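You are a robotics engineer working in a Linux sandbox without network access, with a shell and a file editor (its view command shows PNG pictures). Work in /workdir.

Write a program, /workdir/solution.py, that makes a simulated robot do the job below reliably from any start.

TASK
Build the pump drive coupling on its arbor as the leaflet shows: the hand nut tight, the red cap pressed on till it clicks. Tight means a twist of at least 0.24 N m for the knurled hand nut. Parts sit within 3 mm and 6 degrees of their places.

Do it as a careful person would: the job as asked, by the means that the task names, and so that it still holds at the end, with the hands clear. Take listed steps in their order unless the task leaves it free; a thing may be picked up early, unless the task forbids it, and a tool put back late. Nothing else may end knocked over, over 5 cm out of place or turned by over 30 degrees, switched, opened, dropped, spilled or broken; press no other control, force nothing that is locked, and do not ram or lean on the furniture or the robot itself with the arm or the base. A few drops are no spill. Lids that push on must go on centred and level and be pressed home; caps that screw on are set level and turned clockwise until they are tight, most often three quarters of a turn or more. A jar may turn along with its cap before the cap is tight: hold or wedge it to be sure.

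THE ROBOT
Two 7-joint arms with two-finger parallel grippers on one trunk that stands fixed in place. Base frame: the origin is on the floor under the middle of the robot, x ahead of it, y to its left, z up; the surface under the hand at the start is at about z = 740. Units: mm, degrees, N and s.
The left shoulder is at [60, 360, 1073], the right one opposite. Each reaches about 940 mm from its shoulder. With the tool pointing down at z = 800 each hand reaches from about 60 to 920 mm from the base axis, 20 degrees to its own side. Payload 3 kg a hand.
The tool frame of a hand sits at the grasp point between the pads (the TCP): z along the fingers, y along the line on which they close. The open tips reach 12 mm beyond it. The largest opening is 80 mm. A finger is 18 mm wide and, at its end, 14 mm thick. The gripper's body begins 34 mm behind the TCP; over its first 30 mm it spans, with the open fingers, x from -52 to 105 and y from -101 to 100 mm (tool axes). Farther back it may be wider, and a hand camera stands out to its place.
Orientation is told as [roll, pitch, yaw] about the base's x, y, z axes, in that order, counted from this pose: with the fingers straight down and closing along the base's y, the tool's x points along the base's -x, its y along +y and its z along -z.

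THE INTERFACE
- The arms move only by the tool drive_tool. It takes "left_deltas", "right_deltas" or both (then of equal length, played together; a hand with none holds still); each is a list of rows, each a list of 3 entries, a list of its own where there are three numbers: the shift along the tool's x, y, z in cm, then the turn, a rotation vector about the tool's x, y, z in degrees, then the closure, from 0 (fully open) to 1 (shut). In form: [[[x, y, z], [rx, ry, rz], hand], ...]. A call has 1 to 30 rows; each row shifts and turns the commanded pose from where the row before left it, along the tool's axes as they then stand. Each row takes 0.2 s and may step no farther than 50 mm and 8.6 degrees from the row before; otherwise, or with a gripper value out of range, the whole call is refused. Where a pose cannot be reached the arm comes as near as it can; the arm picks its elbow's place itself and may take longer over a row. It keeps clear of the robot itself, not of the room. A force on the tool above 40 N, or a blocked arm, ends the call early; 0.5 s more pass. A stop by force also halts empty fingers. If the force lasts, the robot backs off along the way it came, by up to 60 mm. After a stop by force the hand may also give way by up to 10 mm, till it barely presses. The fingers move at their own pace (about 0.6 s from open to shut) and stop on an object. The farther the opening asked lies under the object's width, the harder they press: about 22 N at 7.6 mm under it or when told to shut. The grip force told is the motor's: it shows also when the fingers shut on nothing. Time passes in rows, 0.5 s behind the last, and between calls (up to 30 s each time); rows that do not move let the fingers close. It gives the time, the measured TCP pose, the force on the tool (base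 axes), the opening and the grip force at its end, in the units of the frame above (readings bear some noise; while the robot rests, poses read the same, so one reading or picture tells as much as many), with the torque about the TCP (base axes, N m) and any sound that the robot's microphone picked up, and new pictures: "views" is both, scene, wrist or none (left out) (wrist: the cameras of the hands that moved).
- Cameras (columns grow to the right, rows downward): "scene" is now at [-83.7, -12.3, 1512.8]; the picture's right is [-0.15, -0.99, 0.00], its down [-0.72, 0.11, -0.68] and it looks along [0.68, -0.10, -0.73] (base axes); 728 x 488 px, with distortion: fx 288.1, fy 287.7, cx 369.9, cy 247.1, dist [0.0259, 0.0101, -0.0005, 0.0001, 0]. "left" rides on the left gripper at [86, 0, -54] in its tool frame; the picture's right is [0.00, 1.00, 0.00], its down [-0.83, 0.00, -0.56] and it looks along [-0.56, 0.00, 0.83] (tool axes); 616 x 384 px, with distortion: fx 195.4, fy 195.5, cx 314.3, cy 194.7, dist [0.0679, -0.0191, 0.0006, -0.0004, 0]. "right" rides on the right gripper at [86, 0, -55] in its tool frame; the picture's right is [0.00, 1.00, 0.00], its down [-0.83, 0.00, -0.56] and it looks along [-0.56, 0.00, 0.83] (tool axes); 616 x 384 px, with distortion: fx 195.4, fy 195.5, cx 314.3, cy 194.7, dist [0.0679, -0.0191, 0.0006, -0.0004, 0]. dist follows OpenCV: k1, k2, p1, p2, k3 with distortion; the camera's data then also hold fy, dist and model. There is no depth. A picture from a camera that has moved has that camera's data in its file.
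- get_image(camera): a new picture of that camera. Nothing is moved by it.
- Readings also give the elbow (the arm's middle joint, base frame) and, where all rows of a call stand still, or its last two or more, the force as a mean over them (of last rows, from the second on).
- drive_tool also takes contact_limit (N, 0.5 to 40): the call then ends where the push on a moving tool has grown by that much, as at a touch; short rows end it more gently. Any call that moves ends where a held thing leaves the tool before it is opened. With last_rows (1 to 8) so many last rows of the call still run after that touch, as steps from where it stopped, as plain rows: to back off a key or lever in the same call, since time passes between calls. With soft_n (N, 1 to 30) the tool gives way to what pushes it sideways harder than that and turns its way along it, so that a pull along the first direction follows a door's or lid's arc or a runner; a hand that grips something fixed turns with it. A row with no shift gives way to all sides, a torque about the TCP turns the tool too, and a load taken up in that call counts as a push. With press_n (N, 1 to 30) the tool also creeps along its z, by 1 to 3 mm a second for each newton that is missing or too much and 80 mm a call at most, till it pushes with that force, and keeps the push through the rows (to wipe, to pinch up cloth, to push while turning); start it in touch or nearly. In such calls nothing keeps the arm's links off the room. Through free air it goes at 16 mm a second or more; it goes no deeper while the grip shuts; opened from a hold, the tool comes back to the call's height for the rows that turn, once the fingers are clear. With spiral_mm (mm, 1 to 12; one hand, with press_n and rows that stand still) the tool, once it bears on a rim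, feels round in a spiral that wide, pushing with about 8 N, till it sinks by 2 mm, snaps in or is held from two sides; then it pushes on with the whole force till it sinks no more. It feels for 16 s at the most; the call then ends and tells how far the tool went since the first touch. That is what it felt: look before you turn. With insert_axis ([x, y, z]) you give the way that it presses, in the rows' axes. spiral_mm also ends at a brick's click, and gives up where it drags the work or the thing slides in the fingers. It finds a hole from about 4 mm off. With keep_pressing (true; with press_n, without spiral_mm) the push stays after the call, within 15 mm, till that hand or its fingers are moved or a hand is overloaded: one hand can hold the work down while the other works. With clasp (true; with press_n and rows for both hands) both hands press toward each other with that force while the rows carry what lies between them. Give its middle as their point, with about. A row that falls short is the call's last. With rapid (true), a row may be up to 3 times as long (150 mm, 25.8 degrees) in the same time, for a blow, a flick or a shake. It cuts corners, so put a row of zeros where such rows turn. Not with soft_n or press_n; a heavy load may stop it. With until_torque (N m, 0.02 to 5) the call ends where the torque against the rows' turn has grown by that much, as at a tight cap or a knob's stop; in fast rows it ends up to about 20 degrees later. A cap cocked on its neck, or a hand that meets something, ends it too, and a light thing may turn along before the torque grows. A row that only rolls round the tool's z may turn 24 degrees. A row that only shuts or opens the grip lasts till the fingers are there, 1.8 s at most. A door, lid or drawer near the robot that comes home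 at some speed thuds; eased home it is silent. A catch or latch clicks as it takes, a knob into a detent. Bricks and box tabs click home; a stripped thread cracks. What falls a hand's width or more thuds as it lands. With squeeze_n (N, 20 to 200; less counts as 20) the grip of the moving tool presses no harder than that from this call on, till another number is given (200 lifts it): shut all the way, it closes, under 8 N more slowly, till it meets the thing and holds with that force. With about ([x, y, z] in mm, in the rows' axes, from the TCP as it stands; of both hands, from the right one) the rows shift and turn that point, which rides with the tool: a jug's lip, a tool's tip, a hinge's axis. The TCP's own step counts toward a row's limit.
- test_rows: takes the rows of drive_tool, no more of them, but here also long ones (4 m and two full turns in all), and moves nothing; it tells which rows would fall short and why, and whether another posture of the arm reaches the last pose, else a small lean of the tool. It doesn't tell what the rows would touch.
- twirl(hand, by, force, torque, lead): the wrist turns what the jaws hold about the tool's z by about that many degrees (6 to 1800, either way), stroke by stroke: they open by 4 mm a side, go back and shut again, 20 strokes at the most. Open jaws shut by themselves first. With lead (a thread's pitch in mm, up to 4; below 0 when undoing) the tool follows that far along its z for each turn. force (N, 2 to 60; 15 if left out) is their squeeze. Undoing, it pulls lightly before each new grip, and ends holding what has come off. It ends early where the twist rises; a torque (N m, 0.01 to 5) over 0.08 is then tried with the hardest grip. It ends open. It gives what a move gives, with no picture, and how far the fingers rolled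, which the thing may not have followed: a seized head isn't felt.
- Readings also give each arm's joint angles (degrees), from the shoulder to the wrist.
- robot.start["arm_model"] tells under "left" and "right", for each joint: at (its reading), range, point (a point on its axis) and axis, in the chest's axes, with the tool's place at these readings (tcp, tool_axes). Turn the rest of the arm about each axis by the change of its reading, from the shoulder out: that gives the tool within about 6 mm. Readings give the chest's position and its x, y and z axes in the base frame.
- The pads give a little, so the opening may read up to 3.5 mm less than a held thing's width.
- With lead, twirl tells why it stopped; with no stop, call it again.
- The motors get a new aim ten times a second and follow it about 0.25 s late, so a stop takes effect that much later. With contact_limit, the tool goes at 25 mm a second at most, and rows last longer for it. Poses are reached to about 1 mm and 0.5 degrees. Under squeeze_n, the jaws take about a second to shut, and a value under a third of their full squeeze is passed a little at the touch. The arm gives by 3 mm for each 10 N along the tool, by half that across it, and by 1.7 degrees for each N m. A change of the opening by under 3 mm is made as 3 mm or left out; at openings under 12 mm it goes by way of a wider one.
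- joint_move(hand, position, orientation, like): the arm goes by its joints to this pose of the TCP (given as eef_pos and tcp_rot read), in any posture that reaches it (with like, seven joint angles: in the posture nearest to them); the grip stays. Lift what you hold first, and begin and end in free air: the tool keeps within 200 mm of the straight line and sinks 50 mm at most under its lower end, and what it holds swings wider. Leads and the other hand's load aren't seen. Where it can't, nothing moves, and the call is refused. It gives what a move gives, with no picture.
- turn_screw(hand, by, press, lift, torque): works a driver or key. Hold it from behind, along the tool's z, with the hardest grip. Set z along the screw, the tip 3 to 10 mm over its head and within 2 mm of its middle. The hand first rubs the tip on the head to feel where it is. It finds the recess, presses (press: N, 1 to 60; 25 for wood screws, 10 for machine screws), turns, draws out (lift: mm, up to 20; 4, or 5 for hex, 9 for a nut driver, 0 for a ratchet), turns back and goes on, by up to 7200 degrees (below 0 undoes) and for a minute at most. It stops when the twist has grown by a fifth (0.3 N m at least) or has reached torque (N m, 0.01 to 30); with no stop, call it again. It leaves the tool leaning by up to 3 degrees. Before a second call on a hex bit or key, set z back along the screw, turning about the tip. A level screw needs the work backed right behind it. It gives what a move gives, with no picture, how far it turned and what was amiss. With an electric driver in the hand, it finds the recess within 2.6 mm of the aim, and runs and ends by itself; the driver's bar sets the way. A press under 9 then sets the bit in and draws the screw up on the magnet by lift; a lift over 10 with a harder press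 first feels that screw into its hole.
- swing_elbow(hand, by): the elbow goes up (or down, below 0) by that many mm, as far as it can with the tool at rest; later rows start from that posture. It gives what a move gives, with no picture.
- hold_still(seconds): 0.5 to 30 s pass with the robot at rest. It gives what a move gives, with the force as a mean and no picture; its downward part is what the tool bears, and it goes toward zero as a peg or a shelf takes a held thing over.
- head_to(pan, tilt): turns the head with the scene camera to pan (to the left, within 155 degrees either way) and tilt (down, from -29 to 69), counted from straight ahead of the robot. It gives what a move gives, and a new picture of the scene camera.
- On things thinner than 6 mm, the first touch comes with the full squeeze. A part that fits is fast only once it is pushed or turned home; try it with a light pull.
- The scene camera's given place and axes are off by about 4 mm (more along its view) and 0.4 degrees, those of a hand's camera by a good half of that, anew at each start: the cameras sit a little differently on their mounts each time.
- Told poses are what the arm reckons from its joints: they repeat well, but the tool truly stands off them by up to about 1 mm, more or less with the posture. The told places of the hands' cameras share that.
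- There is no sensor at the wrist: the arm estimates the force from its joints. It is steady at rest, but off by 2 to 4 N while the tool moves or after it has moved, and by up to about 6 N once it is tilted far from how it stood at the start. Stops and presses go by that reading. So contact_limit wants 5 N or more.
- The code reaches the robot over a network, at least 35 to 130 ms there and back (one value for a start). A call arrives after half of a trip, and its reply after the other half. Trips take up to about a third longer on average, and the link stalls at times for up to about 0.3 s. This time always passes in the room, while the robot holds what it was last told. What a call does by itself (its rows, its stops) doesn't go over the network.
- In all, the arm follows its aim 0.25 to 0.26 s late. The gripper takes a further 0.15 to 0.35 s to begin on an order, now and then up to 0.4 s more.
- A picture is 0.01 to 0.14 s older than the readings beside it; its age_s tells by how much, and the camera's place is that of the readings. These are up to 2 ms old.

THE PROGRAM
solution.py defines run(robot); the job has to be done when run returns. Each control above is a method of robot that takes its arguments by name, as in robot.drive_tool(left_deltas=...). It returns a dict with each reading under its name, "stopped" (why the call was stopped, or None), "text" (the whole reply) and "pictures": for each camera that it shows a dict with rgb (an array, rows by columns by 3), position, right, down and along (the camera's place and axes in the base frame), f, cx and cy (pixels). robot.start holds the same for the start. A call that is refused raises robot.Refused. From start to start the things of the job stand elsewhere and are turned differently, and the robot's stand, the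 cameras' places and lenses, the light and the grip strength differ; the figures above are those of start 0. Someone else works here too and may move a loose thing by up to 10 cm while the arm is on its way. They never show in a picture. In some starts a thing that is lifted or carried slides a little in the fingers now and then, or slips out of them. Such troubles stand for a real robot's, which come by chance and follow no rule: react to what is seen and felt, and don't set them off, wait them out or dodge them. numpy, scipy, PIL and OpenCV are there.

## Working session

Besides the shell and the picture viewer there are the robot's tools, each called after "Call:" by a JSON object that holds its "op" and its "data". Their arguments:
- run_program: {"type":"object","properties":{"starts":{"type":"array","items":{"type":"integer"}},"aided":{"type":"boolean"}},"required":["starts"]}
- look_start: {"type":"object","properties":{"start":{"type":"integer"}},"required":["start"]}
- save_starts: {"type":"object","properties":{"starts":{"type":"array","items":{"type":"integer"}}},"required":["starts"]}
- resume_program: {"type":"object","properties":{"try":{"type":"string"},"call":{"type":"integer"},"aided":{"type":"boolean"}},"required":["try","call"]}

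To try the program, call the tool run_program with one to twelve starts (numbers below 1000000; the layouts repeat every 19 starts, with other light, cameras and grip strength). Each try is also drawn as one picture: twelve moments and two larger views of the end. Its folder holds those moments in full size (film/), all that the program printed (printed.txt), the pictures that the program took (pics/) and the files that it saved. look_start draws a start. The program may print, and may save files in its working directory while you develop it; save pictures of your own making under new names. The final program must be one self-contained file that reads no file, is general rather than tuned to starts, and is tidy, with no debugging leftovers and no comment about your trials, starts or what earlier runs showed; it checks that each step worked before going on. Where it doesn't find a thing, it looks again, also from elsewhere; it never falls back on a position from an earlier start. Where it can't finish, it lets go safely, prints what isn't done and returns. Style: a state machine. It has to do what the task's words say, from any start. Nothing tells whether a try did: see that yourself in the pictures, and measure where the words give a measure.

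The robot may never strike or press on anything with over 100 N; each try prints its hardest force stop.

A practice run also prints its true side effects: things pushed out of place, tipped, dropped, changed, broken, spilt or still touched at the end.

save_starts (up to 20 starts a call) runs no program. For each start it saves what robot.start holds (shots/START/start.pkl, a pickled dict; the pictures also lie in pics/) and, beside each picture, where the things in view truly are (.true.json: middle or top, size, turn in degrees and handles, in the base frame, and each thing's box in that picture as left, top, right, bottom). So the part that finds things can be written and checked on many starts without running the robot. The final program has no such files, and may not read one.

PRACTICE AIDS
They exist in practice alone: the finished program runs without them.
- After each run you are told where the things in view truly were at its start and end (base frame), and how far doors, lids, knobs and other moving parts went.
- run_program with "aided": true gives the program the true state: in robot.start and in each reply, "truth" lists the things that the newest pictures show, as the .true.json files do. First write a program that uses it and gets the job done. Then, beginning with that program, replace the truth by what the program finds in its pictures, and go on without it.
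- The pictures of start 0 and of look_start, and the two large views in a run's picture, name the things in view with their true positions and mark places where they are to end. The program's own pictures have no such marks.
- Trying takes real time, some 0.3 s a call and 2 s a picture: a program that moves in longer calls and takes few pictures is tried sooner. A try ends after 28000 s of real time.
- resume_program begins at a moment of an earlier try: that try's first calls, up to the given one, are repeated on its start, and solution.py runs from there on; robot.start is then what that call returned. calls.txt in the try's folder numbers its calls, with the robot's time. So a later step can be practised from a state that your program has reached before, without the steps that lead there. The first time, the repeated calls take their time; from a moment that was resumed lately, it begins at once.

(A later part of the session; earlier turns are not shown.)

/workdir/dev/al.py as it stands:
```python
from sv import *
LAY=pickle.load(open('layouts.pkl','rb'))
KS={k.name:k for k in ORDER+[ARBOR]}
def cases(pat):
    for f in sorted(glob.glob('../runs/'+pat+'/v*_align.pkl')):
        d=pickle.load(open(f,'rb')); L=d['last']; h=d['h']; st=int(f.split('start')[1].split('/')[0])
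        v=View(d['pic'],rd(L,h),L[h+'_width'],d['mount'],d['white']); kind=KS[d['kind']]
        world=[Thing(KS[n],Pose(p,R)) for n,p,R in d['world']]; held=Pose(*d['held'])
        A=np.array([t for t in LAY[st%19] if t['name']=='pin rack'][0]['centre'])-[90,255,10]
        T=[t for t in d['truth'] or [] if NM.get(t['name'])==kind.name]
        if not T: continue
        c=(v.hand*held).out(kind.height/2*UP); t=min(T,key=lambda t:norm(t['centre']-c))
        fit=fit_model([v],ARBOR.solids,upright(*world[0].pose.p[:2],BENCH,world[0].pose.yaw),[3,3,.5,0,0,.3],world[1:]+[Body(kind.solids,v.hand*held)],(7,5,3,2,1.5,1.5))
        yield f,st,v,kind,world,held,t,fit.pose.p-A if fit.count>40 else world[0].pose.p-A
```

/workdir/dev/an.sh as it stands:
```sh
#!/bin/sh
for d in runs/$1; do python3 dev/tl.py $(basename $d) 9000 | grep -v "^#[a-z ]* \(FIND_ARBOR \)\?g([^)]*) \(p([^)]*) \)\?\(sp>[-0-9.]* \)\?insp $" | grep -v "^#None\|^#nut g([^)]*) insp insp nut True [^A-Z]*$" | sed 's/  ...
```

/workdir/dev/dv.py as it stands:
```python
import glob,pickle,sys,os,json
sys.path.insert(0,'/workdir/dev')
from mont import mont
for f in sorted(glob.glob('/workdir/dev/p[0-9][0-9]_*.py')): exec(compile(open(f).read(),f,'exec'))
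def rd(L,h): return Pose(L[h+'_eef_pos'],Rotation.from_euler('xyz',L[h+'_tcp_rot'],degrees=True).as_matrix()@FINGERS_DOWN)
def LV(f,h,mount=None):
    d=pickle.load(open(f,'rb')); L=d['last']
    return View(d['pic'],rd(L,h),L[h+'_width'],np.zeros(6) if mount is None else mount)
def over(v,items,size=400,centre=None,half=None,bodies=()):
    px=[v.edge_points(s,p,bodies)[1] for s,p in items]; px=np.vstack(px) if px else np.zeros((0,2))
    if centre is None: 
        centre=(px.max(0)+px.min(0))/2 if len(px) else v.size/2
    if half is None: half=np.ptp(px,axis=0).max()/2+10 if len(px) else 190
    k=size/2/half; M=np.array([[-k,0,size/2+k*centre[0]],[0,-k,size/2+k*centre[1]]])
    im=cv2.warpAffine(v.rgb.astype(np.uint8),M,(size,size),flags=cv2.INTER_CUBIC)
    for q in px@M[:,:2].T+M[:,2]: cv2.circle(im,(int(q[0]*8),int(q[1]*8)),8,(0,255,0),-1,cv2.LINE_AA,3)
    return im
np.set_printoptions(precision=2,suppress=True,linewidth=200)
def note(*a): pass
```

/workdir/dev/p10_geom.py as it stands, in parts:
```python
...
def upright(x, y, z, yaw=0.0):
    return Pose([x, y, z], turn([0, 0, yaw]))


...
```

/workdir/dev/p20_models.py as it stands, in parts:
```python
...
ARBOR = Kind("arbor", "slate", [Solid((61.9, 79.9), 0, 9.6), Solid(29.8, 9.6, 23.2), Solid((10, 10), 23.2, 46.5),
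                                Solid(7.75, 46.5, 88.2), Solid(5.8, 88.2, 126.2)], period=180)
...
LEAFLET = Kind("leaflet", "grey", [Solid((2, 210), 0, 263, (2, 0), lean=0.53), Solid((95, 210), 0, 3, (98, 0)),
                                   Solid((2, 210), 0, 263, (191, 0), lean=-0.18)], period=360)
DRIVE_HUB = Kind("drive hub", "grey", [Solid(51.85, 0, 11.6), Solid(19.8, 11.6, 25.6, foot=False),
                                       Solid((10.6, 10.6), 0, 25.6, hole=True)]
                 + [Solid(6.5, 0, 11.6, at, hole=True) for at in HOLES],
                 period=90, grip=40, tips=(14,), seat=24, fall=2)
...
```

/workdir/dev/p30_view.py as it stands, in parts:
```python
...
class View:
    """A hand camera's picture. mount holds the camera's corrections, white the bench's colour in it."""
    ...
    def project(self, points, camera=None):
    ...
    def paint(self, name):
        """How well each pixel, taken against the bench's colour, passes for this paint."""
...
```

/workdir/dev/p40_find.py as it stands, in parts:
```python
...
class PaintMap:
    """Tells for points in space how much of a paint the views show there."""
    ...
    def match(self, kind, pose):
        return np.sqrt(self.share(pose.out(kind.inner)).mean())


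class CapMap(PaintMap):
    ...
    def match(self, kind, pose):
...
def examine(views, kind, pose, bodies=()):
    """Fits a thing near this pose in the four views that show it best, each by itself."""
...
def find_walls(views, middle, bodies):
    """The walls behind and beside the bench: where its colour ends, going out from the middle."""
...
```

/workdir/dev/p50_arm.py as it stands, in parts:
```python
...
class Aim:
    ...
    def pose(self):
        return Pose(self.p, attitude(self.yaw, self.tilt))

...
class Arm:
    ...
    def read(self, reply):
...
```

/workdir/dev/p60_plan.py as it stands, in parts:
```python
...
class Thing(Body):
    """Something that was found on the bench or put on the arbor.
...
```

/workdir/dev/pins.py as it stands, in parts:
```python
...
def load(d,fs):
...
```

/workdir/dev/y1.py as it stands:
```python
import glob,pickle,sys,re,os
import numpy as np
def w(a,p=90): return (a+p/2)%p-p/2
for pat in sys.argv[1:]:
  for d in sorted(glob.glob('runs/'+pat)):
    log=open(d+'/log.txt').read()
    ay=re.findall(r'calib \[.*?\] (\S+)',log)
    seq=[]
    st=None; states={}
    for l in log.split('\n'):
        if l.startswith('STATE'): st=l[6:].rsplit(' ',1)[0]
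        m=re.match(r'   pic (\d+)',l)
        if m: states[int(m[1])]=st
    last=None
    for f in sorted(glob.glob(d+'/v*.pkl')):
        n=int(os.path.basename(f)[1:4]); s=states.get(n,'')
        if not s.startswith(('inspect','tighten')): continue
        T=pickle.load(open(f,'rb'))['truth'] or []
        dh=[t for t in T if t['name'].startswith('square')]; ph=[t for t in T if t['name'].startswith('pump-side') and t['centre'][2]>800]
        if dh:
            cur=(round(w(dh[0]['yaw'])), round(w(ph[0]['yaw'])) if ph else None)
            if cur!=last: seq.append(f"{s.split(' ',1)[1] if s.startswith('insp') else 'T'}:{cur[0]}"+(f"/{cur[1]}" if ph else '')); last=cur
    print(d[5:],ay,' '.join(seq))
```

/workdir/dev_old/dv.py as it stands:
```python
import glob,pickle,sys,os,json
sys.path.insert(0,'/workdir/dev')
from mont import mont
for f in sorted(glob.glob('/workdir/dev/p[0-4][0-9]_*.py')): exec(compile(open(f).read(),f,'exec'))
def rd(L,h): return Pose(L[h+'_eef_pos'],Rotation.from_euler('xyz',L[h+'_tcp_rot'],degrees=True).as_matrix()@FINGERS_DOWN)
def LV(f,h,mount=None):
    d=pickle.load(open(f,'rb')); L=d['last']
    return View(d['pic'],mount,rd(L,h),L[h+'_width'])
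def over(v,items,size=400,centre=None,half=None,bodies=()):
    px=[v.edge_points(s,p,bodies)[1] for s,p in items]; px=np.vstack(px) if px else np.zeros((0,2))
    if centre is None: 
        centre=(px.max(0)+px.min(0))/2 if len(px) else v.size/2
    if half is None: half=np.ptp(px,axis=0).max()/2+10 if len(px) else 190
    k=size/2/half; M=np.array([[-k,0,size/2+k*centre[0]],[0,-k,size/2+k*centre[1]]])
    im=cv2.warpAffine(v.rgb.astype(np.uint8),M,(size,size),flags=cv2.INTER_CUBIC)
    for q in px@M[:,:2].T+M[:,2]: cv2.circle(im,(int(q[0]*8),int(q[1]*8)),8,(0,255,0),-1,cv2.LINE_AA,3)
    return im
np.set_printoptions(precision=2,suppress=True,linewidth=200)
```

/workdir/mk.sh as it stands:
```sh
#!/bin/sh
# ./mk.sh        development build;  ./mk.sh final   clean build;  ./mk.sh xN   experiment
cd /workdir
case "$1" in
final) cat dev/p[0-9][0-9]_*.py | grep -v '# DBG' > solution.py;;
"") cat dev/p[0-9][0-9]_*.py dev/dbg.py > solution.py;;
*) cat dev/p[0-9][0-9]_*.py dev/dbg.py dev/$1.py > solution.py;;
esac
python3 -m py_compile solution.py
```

```bash
cd /workdir; for d in runs/040*; do echo $d; grep -A30 FAKE $d/log.txt | grep "seat\|FAKE" | awk '{printf "%s ", $1=="FAKE" ? "| FAKE" : $2":"$3} END{print ""}'; done; dev/an.sh '040_start89' 520 | grep "pin\|washer"; grep -h "seat 5" runs/040*/log.txt | awk '{printf "%s ", $3} END{print ""}'; python3 dev/y1.py '040*' | sed 's/\[.*\] drive hub.*pump hub:/ /'
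```

```text
runs/040_start85
| FAKE 1:0.0 5:0.0 | FAKE 1:0.27 5:0.18 | FAKE 1:0.17 5:0.17 | FAKE 1:0.0 5:0.0 | FAKE 1:0.0 5:0.0 
runs/040_start88
| FAKE 1:0.0 5:0.0 | FAKE 1:0.3 5:0.19 | FAKE 1:0.25 5:0.19 | FAKE 1:0.0 5:0.0 | FAKE 1:0.0 5:0.21 
runs/040_start89
| FAKE 1:0.0 5:0.0 | FAKE 1:0.36 5:0.27 | FAKE 1:0.3 5:0.18 | FAKE 1:0.0 5:0.0 | FAKE 1:0.0 5:0.15 
runs/040_start90
| FAKE 1:0.0 5:0.0 | FAKE 1:0.33 5:0.24 | FAKE 1:0.3 5:0.21 | FAKE 1:0.0 5:0.0 | FAKE 1:0.0 5:0.19 
#pin g(r y180 t15 c13) close(0.39 e[-1.2, 1.4, -0.5]) MISS SURVEY s(0.89 e4 t0) g(r y180 t15 c13) close(0.51 e[-1.2, 1.3, -0.5]) set down [461.43 -1.02 769.15] 41.99 14.95 insp(z-0.22 s0.27 n180 t[0.0]) SURVEY g(r y90 t15 c11) sp>0.1 insp 
#pin g(l y0 t15 c11) set down [399.58 0.18 767.76] -46.64 15.0 insp(z1.29 s0.18 n166 t[0.0]) SURVEY s(0.86 e5 t0) s(0.58 e1 t0) STUDY st(l0 0.91 e[-1. -0.9 -0.5] t0) g(r y90 t15 c9) close(0.22 e[0.3, 1.2, -0.5]) sp>-0.2 insp 
#pin g(l y-200 t45 c30) close(0.35 e[2.9, 2.1, -0.5]) MISS SURVEY s(0.63 e12 t0) g(l y-210 t45 c27) close(0.29 e[-9.7, -7.0, -0.5]) MISS SURVEY s(0.41 e0 t0) STUDY st(l0 0.48 e[-0.1 -0.8 -0.5] t0) g(l y-200 t45 c31) close(0.32 e[-2.1, 0.2, -0.5]) p(t45) ih([1.73 0.24 -3.16] -0.06 0.86 18 err [-1. -0.4 -4.1] tilt 0) off [-3.47 1.15 0.3] 4.12 insp 
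#washer g(r y10 t15 c12) set down [398.53 1.39 754.41] 46.64 14.89 insp(z23.7 s0.15 n310 t[0.0]) SURVEY STUDY st(l0 0.85 e[1.9 0.9 -0.2] t0) g(r y90 t0 c13) insp 
0.0 0.18 0.17 0.0 0.0 0.0 0.19 0.19 0.84 0.0 0.21 0.0 0.27 0.68 0.18 0.79 0.0 0.15 0.0 0.24 0.79 0.21 0.8 0.0 0.19 
040_start85  0/1
040_start88  0/1
040_start89  2/2 T:2/1
040_start90  -1/1
```

```bash
cd /workdir; ./mk.sh
```

```text
(no output)
```

Call:
{"op": "run_program", "data": {"starts": [91,92,93,94,95,96,97,98,99,100,101,102], "aided": true}}

```text
start 91: the program ran to its end; ended at 1347 s after 560 calls; force stops 0; side effects: none; picture: runs/041_start91/film.png
truly, at the start (base frame, mm): drive pin middle [792.0, 210.0, 762.0], turned 116.0 degrees; coupling bush middle [947.0, -373.0, 757.0], turned 55.0 degrees; drive pin middle [599.0, 58.0, 762.0], turned 175.0 degrees; coupling bush middle [772.0, -88.0, 757.0], turned -95.0 degrees; drive pin middle [658.0, 37.0, 762.0], turned 34.0 degrees; coupling bush middle [782.0, -398.0, 757.0], turned 39.0 degrees; drive pin middle [621.0, 210.0, 762.0], turned 173.0 degrees; coupling bush middle [633.0, -304.0, 757.0], turned -100.0 degrees; square-bore drive hub middle [430.0, 45.0, 753.0], turned -76.0 degrees; spacer collar middle [427.0, 156.0, 745.0], turned -160.0 degrees; pump-side hub middle [487.0, -281.0, 756.0], turned -149.0 degrees; thrust washer middle [578.0, -457.0, 754.0], turned -85.0 degrees; knurled hand nut middle [760.0, -160.0, 748.0], turned -105.0 degrees; thread guard cap middle [783.0, 140.0, 747.0], turned -88.0 degrees; coupling leaflet middle [918.0, -91.0, 873.0], turned -88.0 degrees; inlet dust cap middle [565.0, 460.0, 748.0], turned -90.0 degrees
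truly, at the end (base frame, mm): drive pin middle [640.0, -73.0, 782.0], turned 25.0 degrees; coupling bush middle [947.0, -373.0, 757.0], turned 55.0 degrees; drive pin middle [661.0, -141.0, 788.0], turned 35.0 degrees; coupling bush middle [772.0, -88.0, 757.0], turned -95.0 degrees; drive pin middle [661.0, -89.0, 788.0], turned -86.0 degrees; coupling bush middle [782.0, -398.0, 757.0], turned 39.0 degrees; drive pin middle [608.0, -141.0, 788.0], turned 83.0 degrees; coupling bush middle [633.0, -304.0, 757.0], turned -100.0 degrees; square-bore drive hub middle [635.0, -115.0, 777.0], turned -90.0 degrees; spacer collar middle [635.0, -115.0, 795.0], turned -140.0 degrees; pump-side hub middle [487.0, -281.0, 756.0], turned -149.0 degrees; thrust washer middle [578.0, -457.0, 754.0], turned -85.0 degrees; knurled hand nut middle [760.0, -160.0, 748.0], turned -105.0 degrees; thread guard cap middle [783.0, 140.0, 747.0], turned -88.0 degrees
The pin has slipped out of the fingers; looking for it.
Not done: pin, bush, bush, bush, bush, pump hub, washer, nut, cap (8 tries to find the part where a hand can take it failed).

start 92: the program ran to its end; ended at 964 s after 414 calls; force stops 0; side effects: none; picture: runs/041_start92/film.png
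truly, at the start (base frame, mm): drive pin middle [723.0, 279.0, 762.0], turned -76.0 degrees; coupling bush middle [756.0, -73.0, 757.0], turned 10.0 degrees; drive pin middle [542.0, 52.0, 762.0], turned -79.0 degrees; coupling bush middle [655.0, -90.0, 757.0], turned -90.0 degrees; drive pin middle [792.0, 38.0, 762.0], turned 155.0 degrees; coupling bush middle [759.0, -293.0, 757.0], turned 180.0 degrees; drive pin middle [597.0, 378.0, 762.0], turned -100.0 degrees; coupling bush middle [820.0, -138.0, 757.0], turned -127.0 degrees; square-bore drive hub middle [634.0, 275.0, 753.0], turned 92.0 degrees; spacer collar middle [503.0, 398.0, 745.0], turned 159.0 degrees; pump-side hub middle [555.0, -107.0, 756.0], turned -118.0 degrees; thrust washer middle [674.0, -199.0, 754.0], turned -103.0 degrees; knurled hand nut middle [755.0, -213.0, 748.0], turned 140.0 degrees; thread guard cap middle [837.0, 338.0, 747.0], turned -104.0 degrees; washer stand middle [674.0, -199.0, 746.0], turned -103.0 degrees; pin rack middle [775.0, 340.0, 750.0], turned -90.0 degrees
truly, at the end (base frame, mm): coupling bush middle [659.0, 111.0, 793.0], turned 9.0 degrees; drive pin middle [659.0, 59.0, 788.0], turned -103.0 degrees; coupling bush middle [711.0, 112.0, 793.0], turned 111.0 degrees; drive pin middle [659.0, 111.0, 788.0], turned 84.0 degrees; coupling bush middle [711.0, 59.0, 793.0], turned 39.0 degrees; drive pin middle [711.0, 111.0, 788.0], turned 2.0 degrees; coupling bush middle [659.0, 59.0, 793.0], turned -77.0 degrees; square-bore drive hub middle [685.0, 85.0, 777.0], turned 90.0 degrees; pump-side hub middle [685.0, 85.0, 816.0], turned -89.0 degrees; thrust washer middle [685.0, 85.0, 834.0], turned 13.0 degrees; knurled hand nut middle [685.0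, 85.0, 844.0], turned 121.0 degrees; thread guard cap middle [685.0, 85.0, 863.0], turned -167.0 degrees
The coupling is built.

start 93: the program ran to its end; ended at 1105 s after 469 calls; force stops 0; side effects: none; picture: runs/041_start93/film.png
truly, at the start (base frame, mm): drive pin middle [638.0, 253.0, 762.0], turned 82.0 degrees; coupling bush middle [685.0, -204.0, 757.0], turned -152.0 degrees; drive pin middle [720.0, -44.0, 762.0], turned 178.0 degrees; coupling bush middle [777.0, -192.0, 757.0], turned -64.0 degrees; drive pin middle [763.0, 58.0, 762.0], turned 113.0 degrees; coupling bush middle [456.0, 131.0, 757.0], turned 170.0 degrees; drive pin middle [752.0, 125.0, 762.0], turned 115.0 degrees; coupling bush middle [764.0, -352.0, 757.0], turned 166.0 degrees; square-bore drive hub middle [376.0, 245.0, 753.0], turned 165.0 degrees; spacer collar middle [798.0, 336.0, 745.0], turned -65.0 degrees; pump-side hub middle [617.0, -72.0, 756.0], turned 11.0 degrees; thrust washer middle [536.0, -203.0, 754.0], turned -123.0 degrees; knurled hand nut middle [834.0, -305.0, 748.0], turned -22.0 degrees; thread guard cap middle [767.0, 182.0, 747.0], turned -9.0 degrees; washer stand middle [536.0, -203.0, 746.0], turned -123.0 degrees; pin rack middle [725.0, 340.0, 750.0], turned -90.0 degrees
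truly, at the end (base frame, mm): coupling bush middle [662.0, 110.0, 793.0], turned 63.0 degrees; drive pin middle [610.0, 112.0, 788.0], turned -163.0 degrees; coupling bush middle [607.0, 60.0, 793.0], turned 16.0 degrees; drive pin middle [608.0, 60.0, 788.0], turned 143.0 degrees; coupling bush middle [660.0, 58.0, 793.0], turned 177.0 degrees; drive pin middle [662.0, 110.0, 788.0], turned -87.0 degrees; coupling bush middle [610.0, 113.0, 793.0], turned -152.0 degrees; square-bore drive hub middle [635.0, 85.0, 777.0], turned 89.0 degrees; pump-side hub middle [635.0, 85.0, 816.0], turned 86.0 degrees; thrust washer middle [635.0, 85.0, 834.0], turned 166.0 degrees; knurled hand nut middle [635.0, 85.0, 844.0], turned -70.0 degrees; thread guard cap middle [635.0, 85.0, 863.0], turned -74.0 degrees
The pin could not be taken where it was seen; looking again.
The coupling is built.

start 94: the program ran to its end; ended at 770 s after 300 calls; force stops 0; side effects: none; picture: runs/041_start94/film.png
truly, at the start (base frame, mm): drive pin middle [770.0, 67.0, 762.0], turned 137.0 degrees; coupling bush middle [696.0, -172.0, 757.0], turned 147.0 degrees; drive pin middle [505.0, 301.0, 762.0], turned -44.0 degrees; coupling bush middle [761.0, -360.0, 757.0], turned -108.0 degrees; drive pin middle [728.0, 237.0, 762.0], turned 58.0 degrees; coupling bush middle [762.0, 27.0, 757.0], turned -179.0 degrees; drive pin middle [632.0, -103.0, 762.0], turned -107.0 degrees; coupling bush middle [887.0, -396.0, 757.0], turned 5.0 degrees; square-bore drive hub middle [888.0, 323.0, 753.0], turned 85.0 degrees; spacer collar middle [660.0, 318.0, 745.0], turned 88.0 degrees; pump-side hub middle [420.0, -174.0, 756.0], turned -118.0 degrees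; thrust washer middle [668.0, -283.0, 754.0], turned -121.0 degrees; knurled hand nut middle [539.0, -205.0, 748.0], turned -96.0 degrees; thread guard cap middle [717.0, 327.0, 747.0], turned -114.0 degrees; washer stand middle [668.0, -283.0, 746.0], turned -121.0 degrees; pin rack middle [775.0, 240.0, 750.0], turned -90.0 degrees
truly, at the end (base frame, mm): drive pin middle [770.0, 67.0, 762.0], turned 137.0 degrees; coupling bush middle [696.0, -172.0, 757.0], turned 147.0 degrees; drive pin middle [505.0, 301.0, 762.0], turned -44.0 degrees; coupling bush middle [761.0, -360.0, 757.0], turned -108.0 degrees; drive pin middle [728.0, 237.0, 762.0], turned 58.0 degrees; coupling bush middle [762.0, 27.0, 757.0], turned -179.0 degrees; drive pin middle [632.0, -103.0, 762.0], turned -107.0 degrees; coupling bush middle [887.0, -396.0, 757.0], turned 5.0 degrees; square-bore drive hub middle [947.0, 262.0, 753.0], turned 89.0 degrees; spacer collar middle [660.0, 318.0, 745.0], turned 88.0 degrees; pump-side hub middle [420.0, -174.0, 756.0], turned -118.0 degrees; thrust washer middle [668.0, -283.0, 754.0], turned -121.0 degrees; knurled hand nut middle [539.0, -205.0, 748.0], turned -96.0 degrees; thread guard cap middle [717.0, 327.0, 747.0], turned -114.0 degrees
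The drive hub could not be taken where it was seen; looking again.
Not done: drive hub, collar, pin, pin, pin, pin, bush, bush, bush, bush, pump hub, washer, nut, cap (8 tries to find the part where a hand can take it failed).

start 95: the program ran to its end; ended at 987 s after 439 calls; force stops 0; side effects: none; picture: runs/041_start95/film.png
truly, at the start (base frame, mm): drive pin middle [761.0, -117.0, 762.0], turned -132.0 degrees; coupling bush middle [554.0, -218.0, 757.0], turned 105.0 degrees; drive pin middle [662.0, 15.0, 762.0], turned -90.0 degrees; coupling bush middle [749.0, -57.0, 757.0], turned 65.0 degrees; drive pin middle [627.0, 174.0, 762.0], turned -58.0 degrees; coupling bush middle [827.0, -422.0, 757.0], turned -90.0 degrees; drive pin middle [464.0, -88.0, 762.0], turned -160.0 degrees; coupling bush middle [486.0, -396.0, 757.0], turned -148.0 degrees; square-bore drive hub middle [557.0, 62.0, 753.0], turned 66.0 degrees; spacer collar middle [639.0, 235.0, 745.0], turned 168.0 degrees; pump-side hub middle [682.0, -439.0, 756.0], turned -179.0 degrees; thrust washer middle [642.0, -346.0, 754.0], turned -85.0 degrees; knurled hand nut middle [661.0, -275.0, 748.0], turned 8.0 degrees; thread guard cap middle [785.0, 229.0, 747.0], turned -105.0 degrees; washer stand middle [642.0, -346.0, 746.0], turned -85.0 degrees; pin rack middle [725.0, 140.0, 750.0], turned -90.0 degrees
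truly, at the end (base frame, mm): drive pin middle [609.0, -89.0, 788.0], turned -167.0 degrees; coupling bush middle [661.0, -141.0, 793.0], turned 25.0 degrees; drive pin middle [661.0, -141.0, 788.0], turned 120.0 degrees; coupling bush middle [609.0, -141.0, 793.0], turned 92.0 degrees; drive pin middle [609.0, -141.0, 788.0], turned -147.0 degrees; coupling bush middle [609.0, -89.0, 793.0], turned -141.0 degrees; drive pin middle [661.0, -89.0, 788.0], turned 148.0 degrees; coupling bush middle [661.0, -89.0, 793.0], turned -158.0 degrees; square-bore drive hub middle [635.0, -115.0, 777.0], turned -1.0 degrees; pump-side hub middle [635.0, -115.0, 816.0], turned -180.0 degrees; thrust washer middle [635.0, -114.0, 834.0], turned 9.0 degrees; knurled hand nut middle [635.0, -115.0, 844.0], turned -53.0 degrees; thread guard cap middle [635.0, -115.0, 863.0], turned -116.0 degrees
The pin could not be taken where it was seen; looking again.
The coupling is built.

start 96: the program ran to its end; ended at 1030 s after 448 calls; force stops 0; side effects: none; picture: runs/041_start96/film.png
truly, at the start (base frame, mm): drive pin middle [668.0, 287.0, 762.0], turned 124.0 degrees; coupling bush middle [602.0, -383.0, 757.0], turned 82.0 degrees; drive pin middle [727.0, 101.0, 762.0], turned 77.0 degrees; coupling bush middle [765.0, 42.0, 757.0], turned 19.0 degrees; drive pin middle [391.0, 250.0, 762.0], turned 34.0 degrees; coupling bush middle [596.0, -103.0, 757.0], turned 10.0 degrees; drive pin middle [797.0, 278.0, 762.0], turned -138.0 degrees; coupling bush middle [720.0, -79.0, 757.0], turned -109.0 degrees; square-bore drive hub middle [523.0, 192.0, 753.0], turned -150.0 degrees; spacer collar middle [514.0, -18.0, 745.0], turned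 -149.0 degrees; pump-side hub middle [713.0, -210.0, 756.0], turned 161.0 degrees; thrust washer middle [487.0, -248.0, 754.0], turned -95.0 degrees; knurled hand nut middle [494.0, -135.0, 748.0], turned -141.0 degrees; thread guard cap middle [626.0, 216.0, 747.0], turned -179.0 degrees; pin rack middle [725.0, 290.0, 750.0], turned -90.0 degrees; coupling leaflet middle [926.0, 36.0, 873.0], turned -90.0 degrees
truly, at the end (base frame, mm): coupling bush middle [661.0, 9.0, 793.0], turned 1.0 degrees; drive pin middle [609.0, 62.0, 788.0], turned 47.0 degrees; coupling bush middle [609.0, 9.0, 793.0], turned 34.0 degrees; drive pin middle [661.0, 62.0, 788.0], turned 123.0 degrees; coupling bush middle [661.0, 62.0, 793.0], turned 170.0 degrees; drive pin middle [609.0, 10.0, 788.0], turned -100.0 degrees; coupling bush middle [609.0, 61.0, 793.0], turned -81.0 degrees; square-bore drive hub middle [635.0, 36.0, 777.0], turned 180.0 degrees; pump-side hub middle [635.0, 35.0, 816.0], turned -180.0 degrees; thrust washer middle [635.0, 35.0, 834.0], turned 11.0 degrees; knurled hand nut middle [635.0, 35.0, 844.0], turned 170.0 degrees; thread guard cap middle [635.0, 35.0, 863.0], turned 163.0 degrees
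The pin could not be taken where it was seen; looking again.
The bush could not be taken where it was seen; looking again.
The coupling is built.

start 97: the program ran to its end; ended at 993 s after 441 calls; force stops 0; side effects: none; picture: runs/041_start97/film.png
truly, at the start (base frame, mm): drive pin middle [757.0, 47.0, 762.0], turned 89.0 degrees; coupling bush middle [680.0, -341.0, 757.0], turned -133.0 degrees; drive pin middle [756.0, 13.0, 762.0], turned -37.0 degrees; coupling bush middle [573.0, -290.0, 757.0], turned -111.0 degrees; drive pin middle [570.0, 137.0, 762.0], turned 133.0 degrees; coupling bush middle [789.0, -252.0, 757.0], turned 0.0 degrees; drive pin middle [788.0, 124.0, 762.0], turned -86.0 degrees; coupling bush middle [783.0, -379.0, 757.0], turned -70.0 degrees; square-bore drive hub middle [836.0, 267.0, 753.0], turned -60.0 degrees; spacer collar middle [590.0, 83.0, 745.0], turned -165.0 degrees; pump-side hub middle [428.0, -91.0, 756.0], turned -134.0 degrees; thrust washer middle [501.0, -370.0, 754.0], turned -60.0 degrees; knurled hand nut middle [658.0, -278.0, 748.0], turned 156.0 degrees; thread guard cap middle [454.0, 85.0, 747.0], turned 34.0 degrees; washer stand middle [501.0, -370.0, 746.0], turned -60.0 degrees; pin rack middle [725.0, 190.0, 750.0], turned -90.0 degrees
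truly, at the end (base frame, mm): coupling bush middle [661.0, -91.0, 793.0], turned 126.0 degrees; drive pin middle [661.0, -39.0, 788.0], turned -98.0 degrees; coupling bush middle [609.0, -91.0, 793.0], turned 165.0 degrees; drive pin middle [609.0, -38.0, 788.0], turned -155.0 degrees; coupling bush middle [609.0, -39.0, 793.0], turned -50.0 degrees; square-bore drive hub middle [635.0, -65.0, 777.0], turned 90.0 degrees; spacer collar middle [635.0, -65.0, 795.0], turned 114.0 degrees; pump-side hub middle [635.0, -65.0, 816.0], turned -90.0 degrees; knurled hand nut middle [635.0, -65.0, 844.0], turned 124.0 degrees; thread guard cap middle [635.0, -65.0, 863.0], turned 20.0 degrees
The bush could not be taken where it was seen; looking again.
The coupling is built.

start 98: the program ran to its end; ended at 1055 s after 472 calls; force stops 0; side effects: none; picture: runs/041_start98/film.png
truly, at the start (base frame, mm): drive pin middle [632.0, 63.0, 762.0], turned -21.0 degrees; coupling bush middle [772.0, -164.0, 757.0], turned -131.0 degrees; drive pin middle [701.0, 61.0, 762.0], turned -102.0 degrees; coupling bush middle [708.0, -290.0, 757.0], turned 6.0 degrees; drive pin middle [574.0, 355.0, 762.0], turned 177.0 degrees; coupling bush middle [795.0, -344.0, 757.0], turned 18.0 degrees; drive pin middle [631.0, 101.0, 762.0], turned 66.0 degrees; coupling bush middle [791.0, -412.0, 757.0], turned -135.0 degrees; square-bore drive hub middle [524.0, 30.0, 753.0], turned 54.0 degrees; spacer collar middle [543.0, 244.0, 745.0], turned 135.0 degrees; pump-side hub middle [515.0, -211.0, 756.0], turned -157.0 degrees; thrust washer middle [702.0, -420.0, 754.0], turned -76.0 degrees; knurled hand nut middle [743.0, -227.0, 748.0], turned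 120.0 degrees; thread guard cap middle [665.0, 132.0, 747.0], turned -151.0 degrees; pin rack middle [775.0, 190.0, 750.0], turned -90.0 degrees; washer stand middle [702.0, -420.0, 746.0], turned -76.0 degrees
truly, at the end (base frame, mm): drive pin middle [711.0, -90.0, 788.0], turned 160.0 degrees; coupling bush middle [659.0, -91.0, 793.0], turned -82.0 degrees; drive pin middle [659.0, -90.0, 788.0], turned -112.0 degrees; coupling bush middle [711.0, -90.0, 793.0], turned -92.0 degrees; drive pin middle [711.0, -38.0, 788.0], turned -102.0 degrees; coupling bush middle [659.0, -39.0, 793.0], turned 22.0 degrees; drive pin middle [659.0, -38.0, 788.0], turned 26.0 degrees; coupling bush middle [711.0, -38.0, 793.0], turned 147.0 degrees; square-bore drive hub middle [685.0, -64.0, 777.0], turned 0.0 degrees; pump-side hub middle [685.0, -64.0, 816.0], turned -89.0 degrees; thrust washer middle [685.0, -64.0, 834.0], turned 17.0 degrees; knurled hand nut middle [685.0, -65.0, 844.0], turned 78.0 degrees; thread guard cap middle [685.0, -65.0, 863.0], turned 118.0 degrees
The pump hub has slipped out of the fingers; looking for it.
The cap has slipped out of the fingers; looking for it.
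The coupling is built.

start 99: the program ran to its end; ended at 840 s after 380 calls; force stops 0; side effects: none; picture: runs/041_start99/film.png
truly, at the start (base frame, mm): drive pin middle [719.0, 180.0, 762.0], turned -37.0 degrees; coupling bush middle [572.0, -118.0, 757.0], turned -76.0 degrees; drive pin middle [750.0, 131.0, 762.0], turned 53.0 degrees; coupling bush middle [539.0, -266.0, 757.0], turned 163.0 degrees; drive pin middle [658.0, 387.0, 762.0], turned 76.0 degrees; coupling bush middle [757.0, 24.0, 757.0], turned 164.0 degrees; drive pin middle [504.0, 196.0, 762.0], turned 38.0 degrees; coupling bush middle [673.0, -108.0, 757.0], turned -180.0 degrees; square-bore drive hub middle [424.0, 341.0, 753.0], turned 13.0 degrees; spacer collar middle [664.0, 475.0, 745.0], turned 152.0 degrees; pump-side hub middle [449.0, 70.0, 756.0], turned 163.0 degrees; thrust washer middle [649.0, -250.0, 754.0], turned -92.0 degrees; knurled hand nut middle [499.0, -75.0, 748.0], turned 156.0 degrees; thread guard cap middle [668.0, 344.0, 747.0], turned 13.0 degrees; washer stand middle [649.0, -250.0, 746.0], turned -92.0 degrees; coupling leaflet middle [912.0, 74.0, 873.0], turned -88.0 degrees
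truly, at the end (base frame, mm): drive pin middle [610.0, 59.0, 788.0], turned -88.0 degrees; coupling bush middle [662.0, 60.0, 793.0], turned -16.0 degrees; drive pin middle [609.0, 111.0, 788.0], turned -136.0 degrees; coupling bush middle [609.0, 111.0, 793.0], turned -122.0 degrees; drive pin middle [661.0, 112.0, 788.0], turned 146.0 degrees; coupling bush middle [609.0, 58.0, 793.0], turned 163.0 degrees; coupling bush middle [661.0, 112.0, 793.0], turned 36.0 degrees; square-bore drive hub middle [635.0, 85.0, 777.0], turned 1.0 degrees; pump-side hub middle [635.0, 85.0, 816.0], turned -179.0 degrees; thrust washer middle [635.0, 86.0, 834.0], turned 12.0 degrees; knurled hand nut middle [635.0, 85.0, 844.0], turned 68.0 degrees; thread guard cap middle [635.0, 85.0, 863.0], turned -44.0 degrees
The coupling is built.

start 100: the program ran to its end; ended at 976 s after 440 calls; force stops 0; side effects: none; picture: runs/041_start100/film.png
truly, at the start (base frame, mm): drive pin middle [678.0, 366.0, 762.0], turned -130.0 degrees; coupling bush middle [741.0, -247.0, 757.0], turned -156.0 degrees; drive pin middle [740.0, 118.0, 762.0], turned 80.0 degrees; coupling bush middle [783.0, -197.0, 757.0], turned -94.0 degrees; drive pin middle [745.0, -123.0, 762.0], turned 57.0 degrees; coupling bush middle [633.0, -435.0, 757.0], turned 70.0 degrees; drive pin middle [745.0, -41.0, 762.0], turned 15.0 degrees; coupling bush middle [737.0, -411.0, 757.0], turned -102.0 degrees; square-bore drive hub middle [577.0, 214.0, 753.0], turned 35.0 degrees; spacer collar middle [524.0, -41.0, 745.0], turned 164.0 degrees; pump-side hub middle [616.0, -213.0, 756.0], turned 163.0 degrees; thrust washer middle [582.0, -361.0, 754.0], turned -92.0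 degrees; knurled hand nut middle [461.0, -113.0, 748.0], turned 132.0 degrees; thread guard cap middle [759.0, 56.0, 747.0], turned -173.0 degrees; pin rack middle [725.0, 240.0, 750.0], turned -90.0 degrees; washer stand middle [582.0, -361.0, 746.0], turned -92.0 degrees
truly, at the end (base frame, mm): drive pin middle [661.0, 11.0, 788.0], turned -57.0 degrees; coupling bush middle [661.0, 12.0, 793.0], turned 146.0 degrees; drive pin middle [609.0, -41.0, 788.0], turned 60.0 degrees; coupling bush middle [609.0, 11.0, 793.0], turned 3.0 degrees; coupling bush middle [609.0, -41.0, 793.0], turned 33.0 degrees; drive pin middle [609.0, 11.0, 788.0], turned -27.0 degrees; coupling bush middle [661.0, -41.0, 793.0], turned 180.0 degrees; square-bore drive hub middle [635.0, -15.0, 777.0], turned 0.0 degrees; pump-side hub middle [635.0, -15.0, 816.0], turned -180.0 degrees; thrust washer middle [635.0, -15.0, 834.0], turned 12.0 degrees; knurled hand nut middle [635.0, -15.0, 844.0], turned 41.0 degrees; thread guard cap middle [635.0, -15.0, 863.0], turned 123.0 degrees
The bush has slipped out of the fingers; looking for it.
The coupling is built.

start 101: the program ran to its end; ended at 894 s after 402 calls; force stops 0; side effects: none; picture: runs/041_start101/film.png
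truly, at the start (base frame, mm): drive pin middle [650.0, 278.0, 762.0], turned -104.0 degrees; coupling bush middle [543.0, 18.0, 757.0], turned 41.0 degrees; drive pin middle [765.0, 6.0, 762.0], turned 105.0 degrees; coupling bush middle [531.0, -53.0, 757.0], turned -46.0 degrees; drive pin middle [822.0, 208.0, 762.0], turned -9.0 degrees; coupling bush middle [711.0, -275.0, 757.0], turned 63.0 degrees; drive pin middle [490.0, -62.0, 762.0], turned -140.0 degrees; coupling bush middle [804.0, -375.0, 757.0], turned 0.0 degrees; square-bore drive hub middle [614.0, 135.0, 753.0], turned -87.0 degrees; spacer collar middle [482.0, 0.0, 745.0], turned 98.0 degrees; pump-side hub middle [575.0, -215.0, 756.0], turned 72.0 degrees; thrust washer middle [544.0, -348.0, 754.0], turned -73.0 degrees; knurled hand nut middle [752.0, -196.0, 748.0], turned -91.0 degrees; thread guard cap middle [578.0, 232.0, 747.0], turned -81.0 degrees; washer stand middle [544.0, -348.0, 746.0], turned -73.0 degrees; pin rack middle [725.0, 190.0, 750.0], turned -90.0 degrees
truly, at the end (base frame, mm): drive pin middle [609.0, -91.0, 788.0], turned -175.0 degrees; coupling bush middle [609.0, -39.0, 793.0], turned 37.0 degrees; drive pin middle [661.0, -92.0, 788.0], turned -106.0 degrees; coupling bush middle [661.0, -39.0, 793.0], turned -155.0 degrees; drive pin middle [609.0, -39.0, 788.0], turned -39.0 degrees; coupling bush middle [661.0, -91.0, 793.0], turned -17.0 degrees; drive pin middle [661.0, -39.0, 788.0], turned -131.0 degrees; coupling bush middle [609.0, -92.0, 793.0], turned 156.0 degrees; square-bore drive hub middle [635.0, -65.0, 777.0], turned 90.0 degrees; pump-side hub middle [635.0, -65.0, 816.0], turned 91.0 degrees; thrust washer middle [635.0, -65.0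, 834.0], turned 11.0 degrees; knurled hand nut middle [635.0, -65.0, 844.0], turned -90.0 degrees; thread guard cap middle [635.0, -65.0, 863.0], turned -109.0 degrees
The pin could not be taken where it was seen; looking again.
The coupling is built.

start 102: the program ran to its end; ended at 1030 s after 454 calls; force stops 0; side effects: none; picture: runs/041_start102/film.png
truly, at the start (base frame, mm): drive pin middle [393.0, 161.0, 762.0], turned -109.0 degrees; coupling bush middle [789.0, 30.0, 757.0], turned -129.0 degrees; drive pin middle [589.0, 428.0, 762.0], turned 77.0 degrees; coupling bush middle [667.0, -320.0, 757.0], turned 83.0 degrees; drive pin middle [726.0, 101.0, 762.0], turned 99.0 degrees; coupling bush middle [681.0, -18.0, 757.0], turned -78.0 degrees; drive pin middle [776.0, 74.0, 762.0], turned -6.0 degrees; coupling bush middle [634.0, -107.0, 757.0], turned 52.0 degrees; square-bore drive hub middle [570.0, 298.0, 753.0], turned 83.0 degrees; spacer collar middle [459.0, 131.0, 745.0], turned 80.0 degrees; pump-side hub middle [525.0, -106.0, 756.0], turned -117.0 degrees; thrust washer middle [516.0, -246.0, 754.0], turned -100.0 degrees; knurled hand nut middle [641.0, -212.0, 748.0], turned -54.0 degrees; thread guard cap middle [773.0, 271.0, 747.0], turned -136.0 degrees; washer stand middle [516.0, -246.0, 746.0], turned -100.0 degrees
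truly, at the end (base frame, mm): drive pin middle [662.0, 110.0, 788.0], turned 1.0 degrees; coupling bush middle [662.0, 111.0, 793.0], turned 66.0 degrees; coupling bush middle [609.0, 112.0, 793.0], turned 167.0 degrees; drive pin middle [608.0, 60.0, 788.0], turned 127.0 degrees; coupling bush middle [608.0, 60.0, 793.0], turned -96.0 degrees; drive pin middle [610.0, 112.0, 788.0], turned 173.0 degrees; coupling bush middle [660.0, 59.0, 793.0], turned -180.0 degrees; square-bore drive hub middle [635.0, 85.0, 777.0], turned -2.0 degrees; pump-side hub middle [635.0, 85.0, 816.0], turned -2.0 degrees; thrust washer middle [635.0, 85.0, 834.0], turned 42.0 degrees; knurled hand nut middle [635.0, 85.0, 844.0], turned -96.0 degrees; thread guard cap middle [635.0, 85.0, 863.0], turned 149.0 degrees
The drive hub could not be taken where it was seen; looking again.
The coupling is built.
```

```bash
cd /workdir; dev/an.sh '041_start91' 1100; dev/an.sh '041_start94' 900; dev/an.sh '041_start93' 400; python3 dev/y1.py '041_start93'; grep -h "stock drive hub\|stock leaflet" runs/041_start94/log.txt | head -8; grep -h "TILTED" runs/041_start91/log.txt | tail -1 | cut -c1-250; grep -c TEST runs/041_start94/log.txt; grep "TEST\|elbow" runs/041_start94/log.txt | head -3 | cut -c1-200
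```

```text
041_start91 
#pin g(r y150 t15 c10) close(0.49 e[1.9, 0.4, -0.5]) ih([4.58 0.72 -2.26] -0.08 0.8 33 err [2.9 2.6 -2.5] tilt 0) sp>-1.4 insp 
#pin g(l y-170 t15 c15) drop RECOVER LOST insp(z1.65 s0.22 n157 t[90.0]) SURVEY s(0.46 e5 t90) T(pin [640, -73, 782] 90) STUDY st(l90 0.23 e[5.5 6.2 0.] t90) SURVEY s(0.34 e1 t90) STUDY st(l90 0.28 e[0.2 0.8 0.] t90) SURVEY s(0.34 e180 t0) SURVEY s(0.26 e171 t0) SURVEY s(0.23 e158 t0) SURVEY s(0.25 e178 t0) SURVEY s(0.22 e183 t0) SURVEY s(0.24 e2 t90) STUDY st(l90 0.19 e[1.4 1.2 0.] t90) SURVEY
NOSNAP
041_start94 
#drive hub FIND_ARBOR g(l y-130 t45 c20) close(0.02 e[-58.8, 59.6, -0.1]) MISS SURVEY s(0.28 e12 t0) SURVEY s(0.2 e12 t0) SURVEY s(0.38 e2 t0) STUDY st(l0 0.17 e[11.8 0.5 -0.2] t0) SURVEY s(0.38 e1 t0) STUDY st(l0 0.12 e[11.5 0.2 -0.2] t0) SURVEY s(0.07 e11 t0) SURVEY s(0.05 e13 t0) SURVEY s(0.09 e2 t0) STUDY st(l0 0.04 e[11.9 0.5 -0.2] t0) SURVEY s(0.09 e1 t0) STUDY st(l0 0.03 e[11.8 0.4 -0.2] t0) SURVEY
NOSNAP
041_start93 
#collar g(l y0 t-8 c79) g(l y-195 t38 c110) p(t38) insp 
#pin g(l y-150 t15 c12) close(0.23 e[0.0, 0.4, -0.5]) MISS SURVEY s(0.59 e2 t0) STUDY st(l0 0.59 e[1.4 -0.7 -0.5] t0) g(l y-150 t15 c14) insp 
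#nut g(r y50 t0 c6) insp insp nut False [-0.23 -0.51 96.] 0.55 err [-1.8 -0.1 -0.2] tilt 0 insp nut True [-0.08 -0.39 96.21] 0.78 err [-1.7 0.2 0.1] tilt 0 
#cap g(l y-10 t0 c4) off [0.8 -0.8 -7.5] 7.58 insp 
041_start93 ['0.15', '-0.25'] drive hub:0 bush:-1 pump hub:-1/0 T:-1/-3 T:-1/-4
STATE take_stock drive hub 69.3
   stock leaflet [852.13 -77.6  739.96] 1 1.0 err [-88.9   5.4  -1.5] tilt 0 yaw 0.4
   stock drive hub [888.5  324.59 740.03] -4 0.78 err [ 0.5  1.6 -0.2] tilt 0 yaw 1.2
STATE take_stock drive hub 132.8
   stock leaflet [852.13 -77.6  739.96] 1 1.0 err [-88.9   5.4  -1.5] tilt 0 yaw 0.4
   stock drive hub [959.54 273.34 740.03] -28 0.28 err [12.5 11.3 -0.2] tilt 0 yaw -26.9
STATE take_stock drive hub 205.1
   stock leaflet [852.13 -77.6  739.96] 1 1.0 err [-88.9   5.4  -1.5] tilt 0 yaw 0.4
   TILTED {'name': 'drive pin', 'centre': [640.0, -73.0, 782.0], 'size': [12.0, 12.0, 44.0], 'yaw': 25.0, 'tilt': 90, 'foot_top_z': [774.0, 790.0]}
0
```

View /workdir/runs/041_start94/film.png

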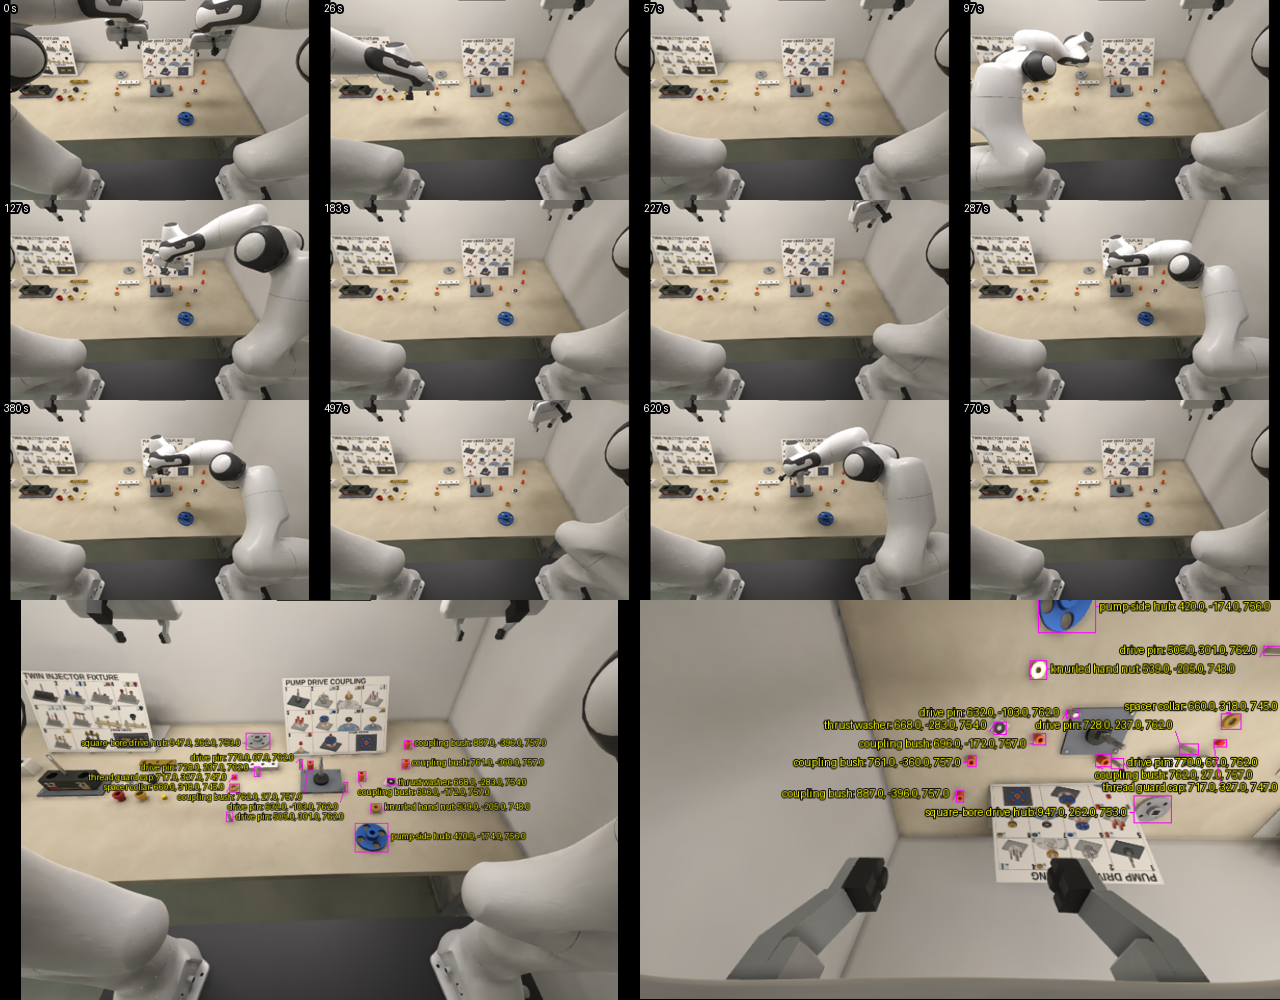

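```bash
cd /workdir/dev; cat sv.py | head -30; cat > r94.py <<'E'
from se import *
d='../runs/041_start94'
fs=sorted(glob.glob(d+'/v*.pkl'))
log=open(d+'/log.txt').read()
M=[np.array([float(x) for x in m.split()]) for m in re.findall(r'calib \[.*?\] \S+ \S+ \[(.*?)\]',log)]
mount={'right':M[0],'left':M[1]} if fs[8].split('_')[-2]=='r' else {'left':M[0],'right':M[1]}
white={}
def V(f):
    D=pickle.load(open(f,'rb')); h=D['h']
    v=View(D['pic'],rd(D['last'],h),D['last'][h+'_width'],mount[h],white.get(h)); white[h]=v.white; return v
first=[V(f) for f in fs[:8]]
arbor=Thing(ARBOR,upright(685,-15,740)); leaf=Thing(LEAFLET,upright(852.1,-77.6,740,1),margin=8)
walls=find_walls(first,arbor.pose.p,[arbor,leaf]); print([(w.pose.yaw,w.solids[0].at[0]-500) for w in walls])
st=[V(f) for f in fs if f.endswith('st.pkl')][:4]; print([os.path.basename(f) for f in fs if f.endswith('st.pkl')][:6])
true=upright(947,262,740,89)
ims=[]
for v in st:
    fit=examine([v],DRIVE_HUB,true,[arbor,leaf]+walls); print(v.eye,fit.pose.p,fit.support,fit.count,PaintMap([v],'grey',[arbor,leaf]+walls).match(DRIVE_HUB,true))
    ims.append(over(v,[(DRIVE_HUB.solids,true)],300,v.project(true.p),90,[arbor,leaf]+walls))
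    g=(v.paint('grey')*255).astype(np.uint8); v.rgb=np.dstack([g,g,g]).astype(np.float32); ims.append(over(v,[],300,v.project(true.p),90))
ims=ims[:6]
cv2.imwrite('/tmp/a.png',np.hstack(ims)[...,::-1])
E
python3 r94.py
```

```text
from dv import *
NM={'square-bore drive hub':'drive hub','spacer collar':'collar','drive pin':'pin','coupling bush':'bush','pump-side hub':'pump hub','thrust washer':'washer','knurled hand nut':'nut','thread guard cap':'cap','pin rack':'rack','washer stand':'stand','coupling leaflet':'leaflet'}
def survey(d):
    vs=[];T={}
    for f in sorted(glob.glob(d+'/v*_sv.pkl')):
        p=pickle.load(open(f,'rb')); vs.append(LV(f,p['h']))
        for t in p['truth'] or []: T[(t['name'],tuple(t['centre']))]=t
    return vs,list(T.values())
[(0.0, np.float64(420.0)), (-89.99999999999999, np.float64(630.0))]
['v128_l_st.pkl', 'v163_l_st.pkl', 'v264_l_st.pkl', 'v299_l_st.pkl']
[733.09 285.14 911.62] [947.56 263.11 740.18] 0.7556319236755371 222 0.9036544489784695
[733.09 285.55 911.92] [947.39 263.04 740.17] 0.7638459801673889 222 0.902982367049506
[734.01 285.05 912.12] [947.98 263.07 740.14] 0.7721922993659973 222 0.8938001012037232
[732.5  286.34 911.92] [947.65 263.12 740.15] 0.7529405951499939 218 0.9031615290148725
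```

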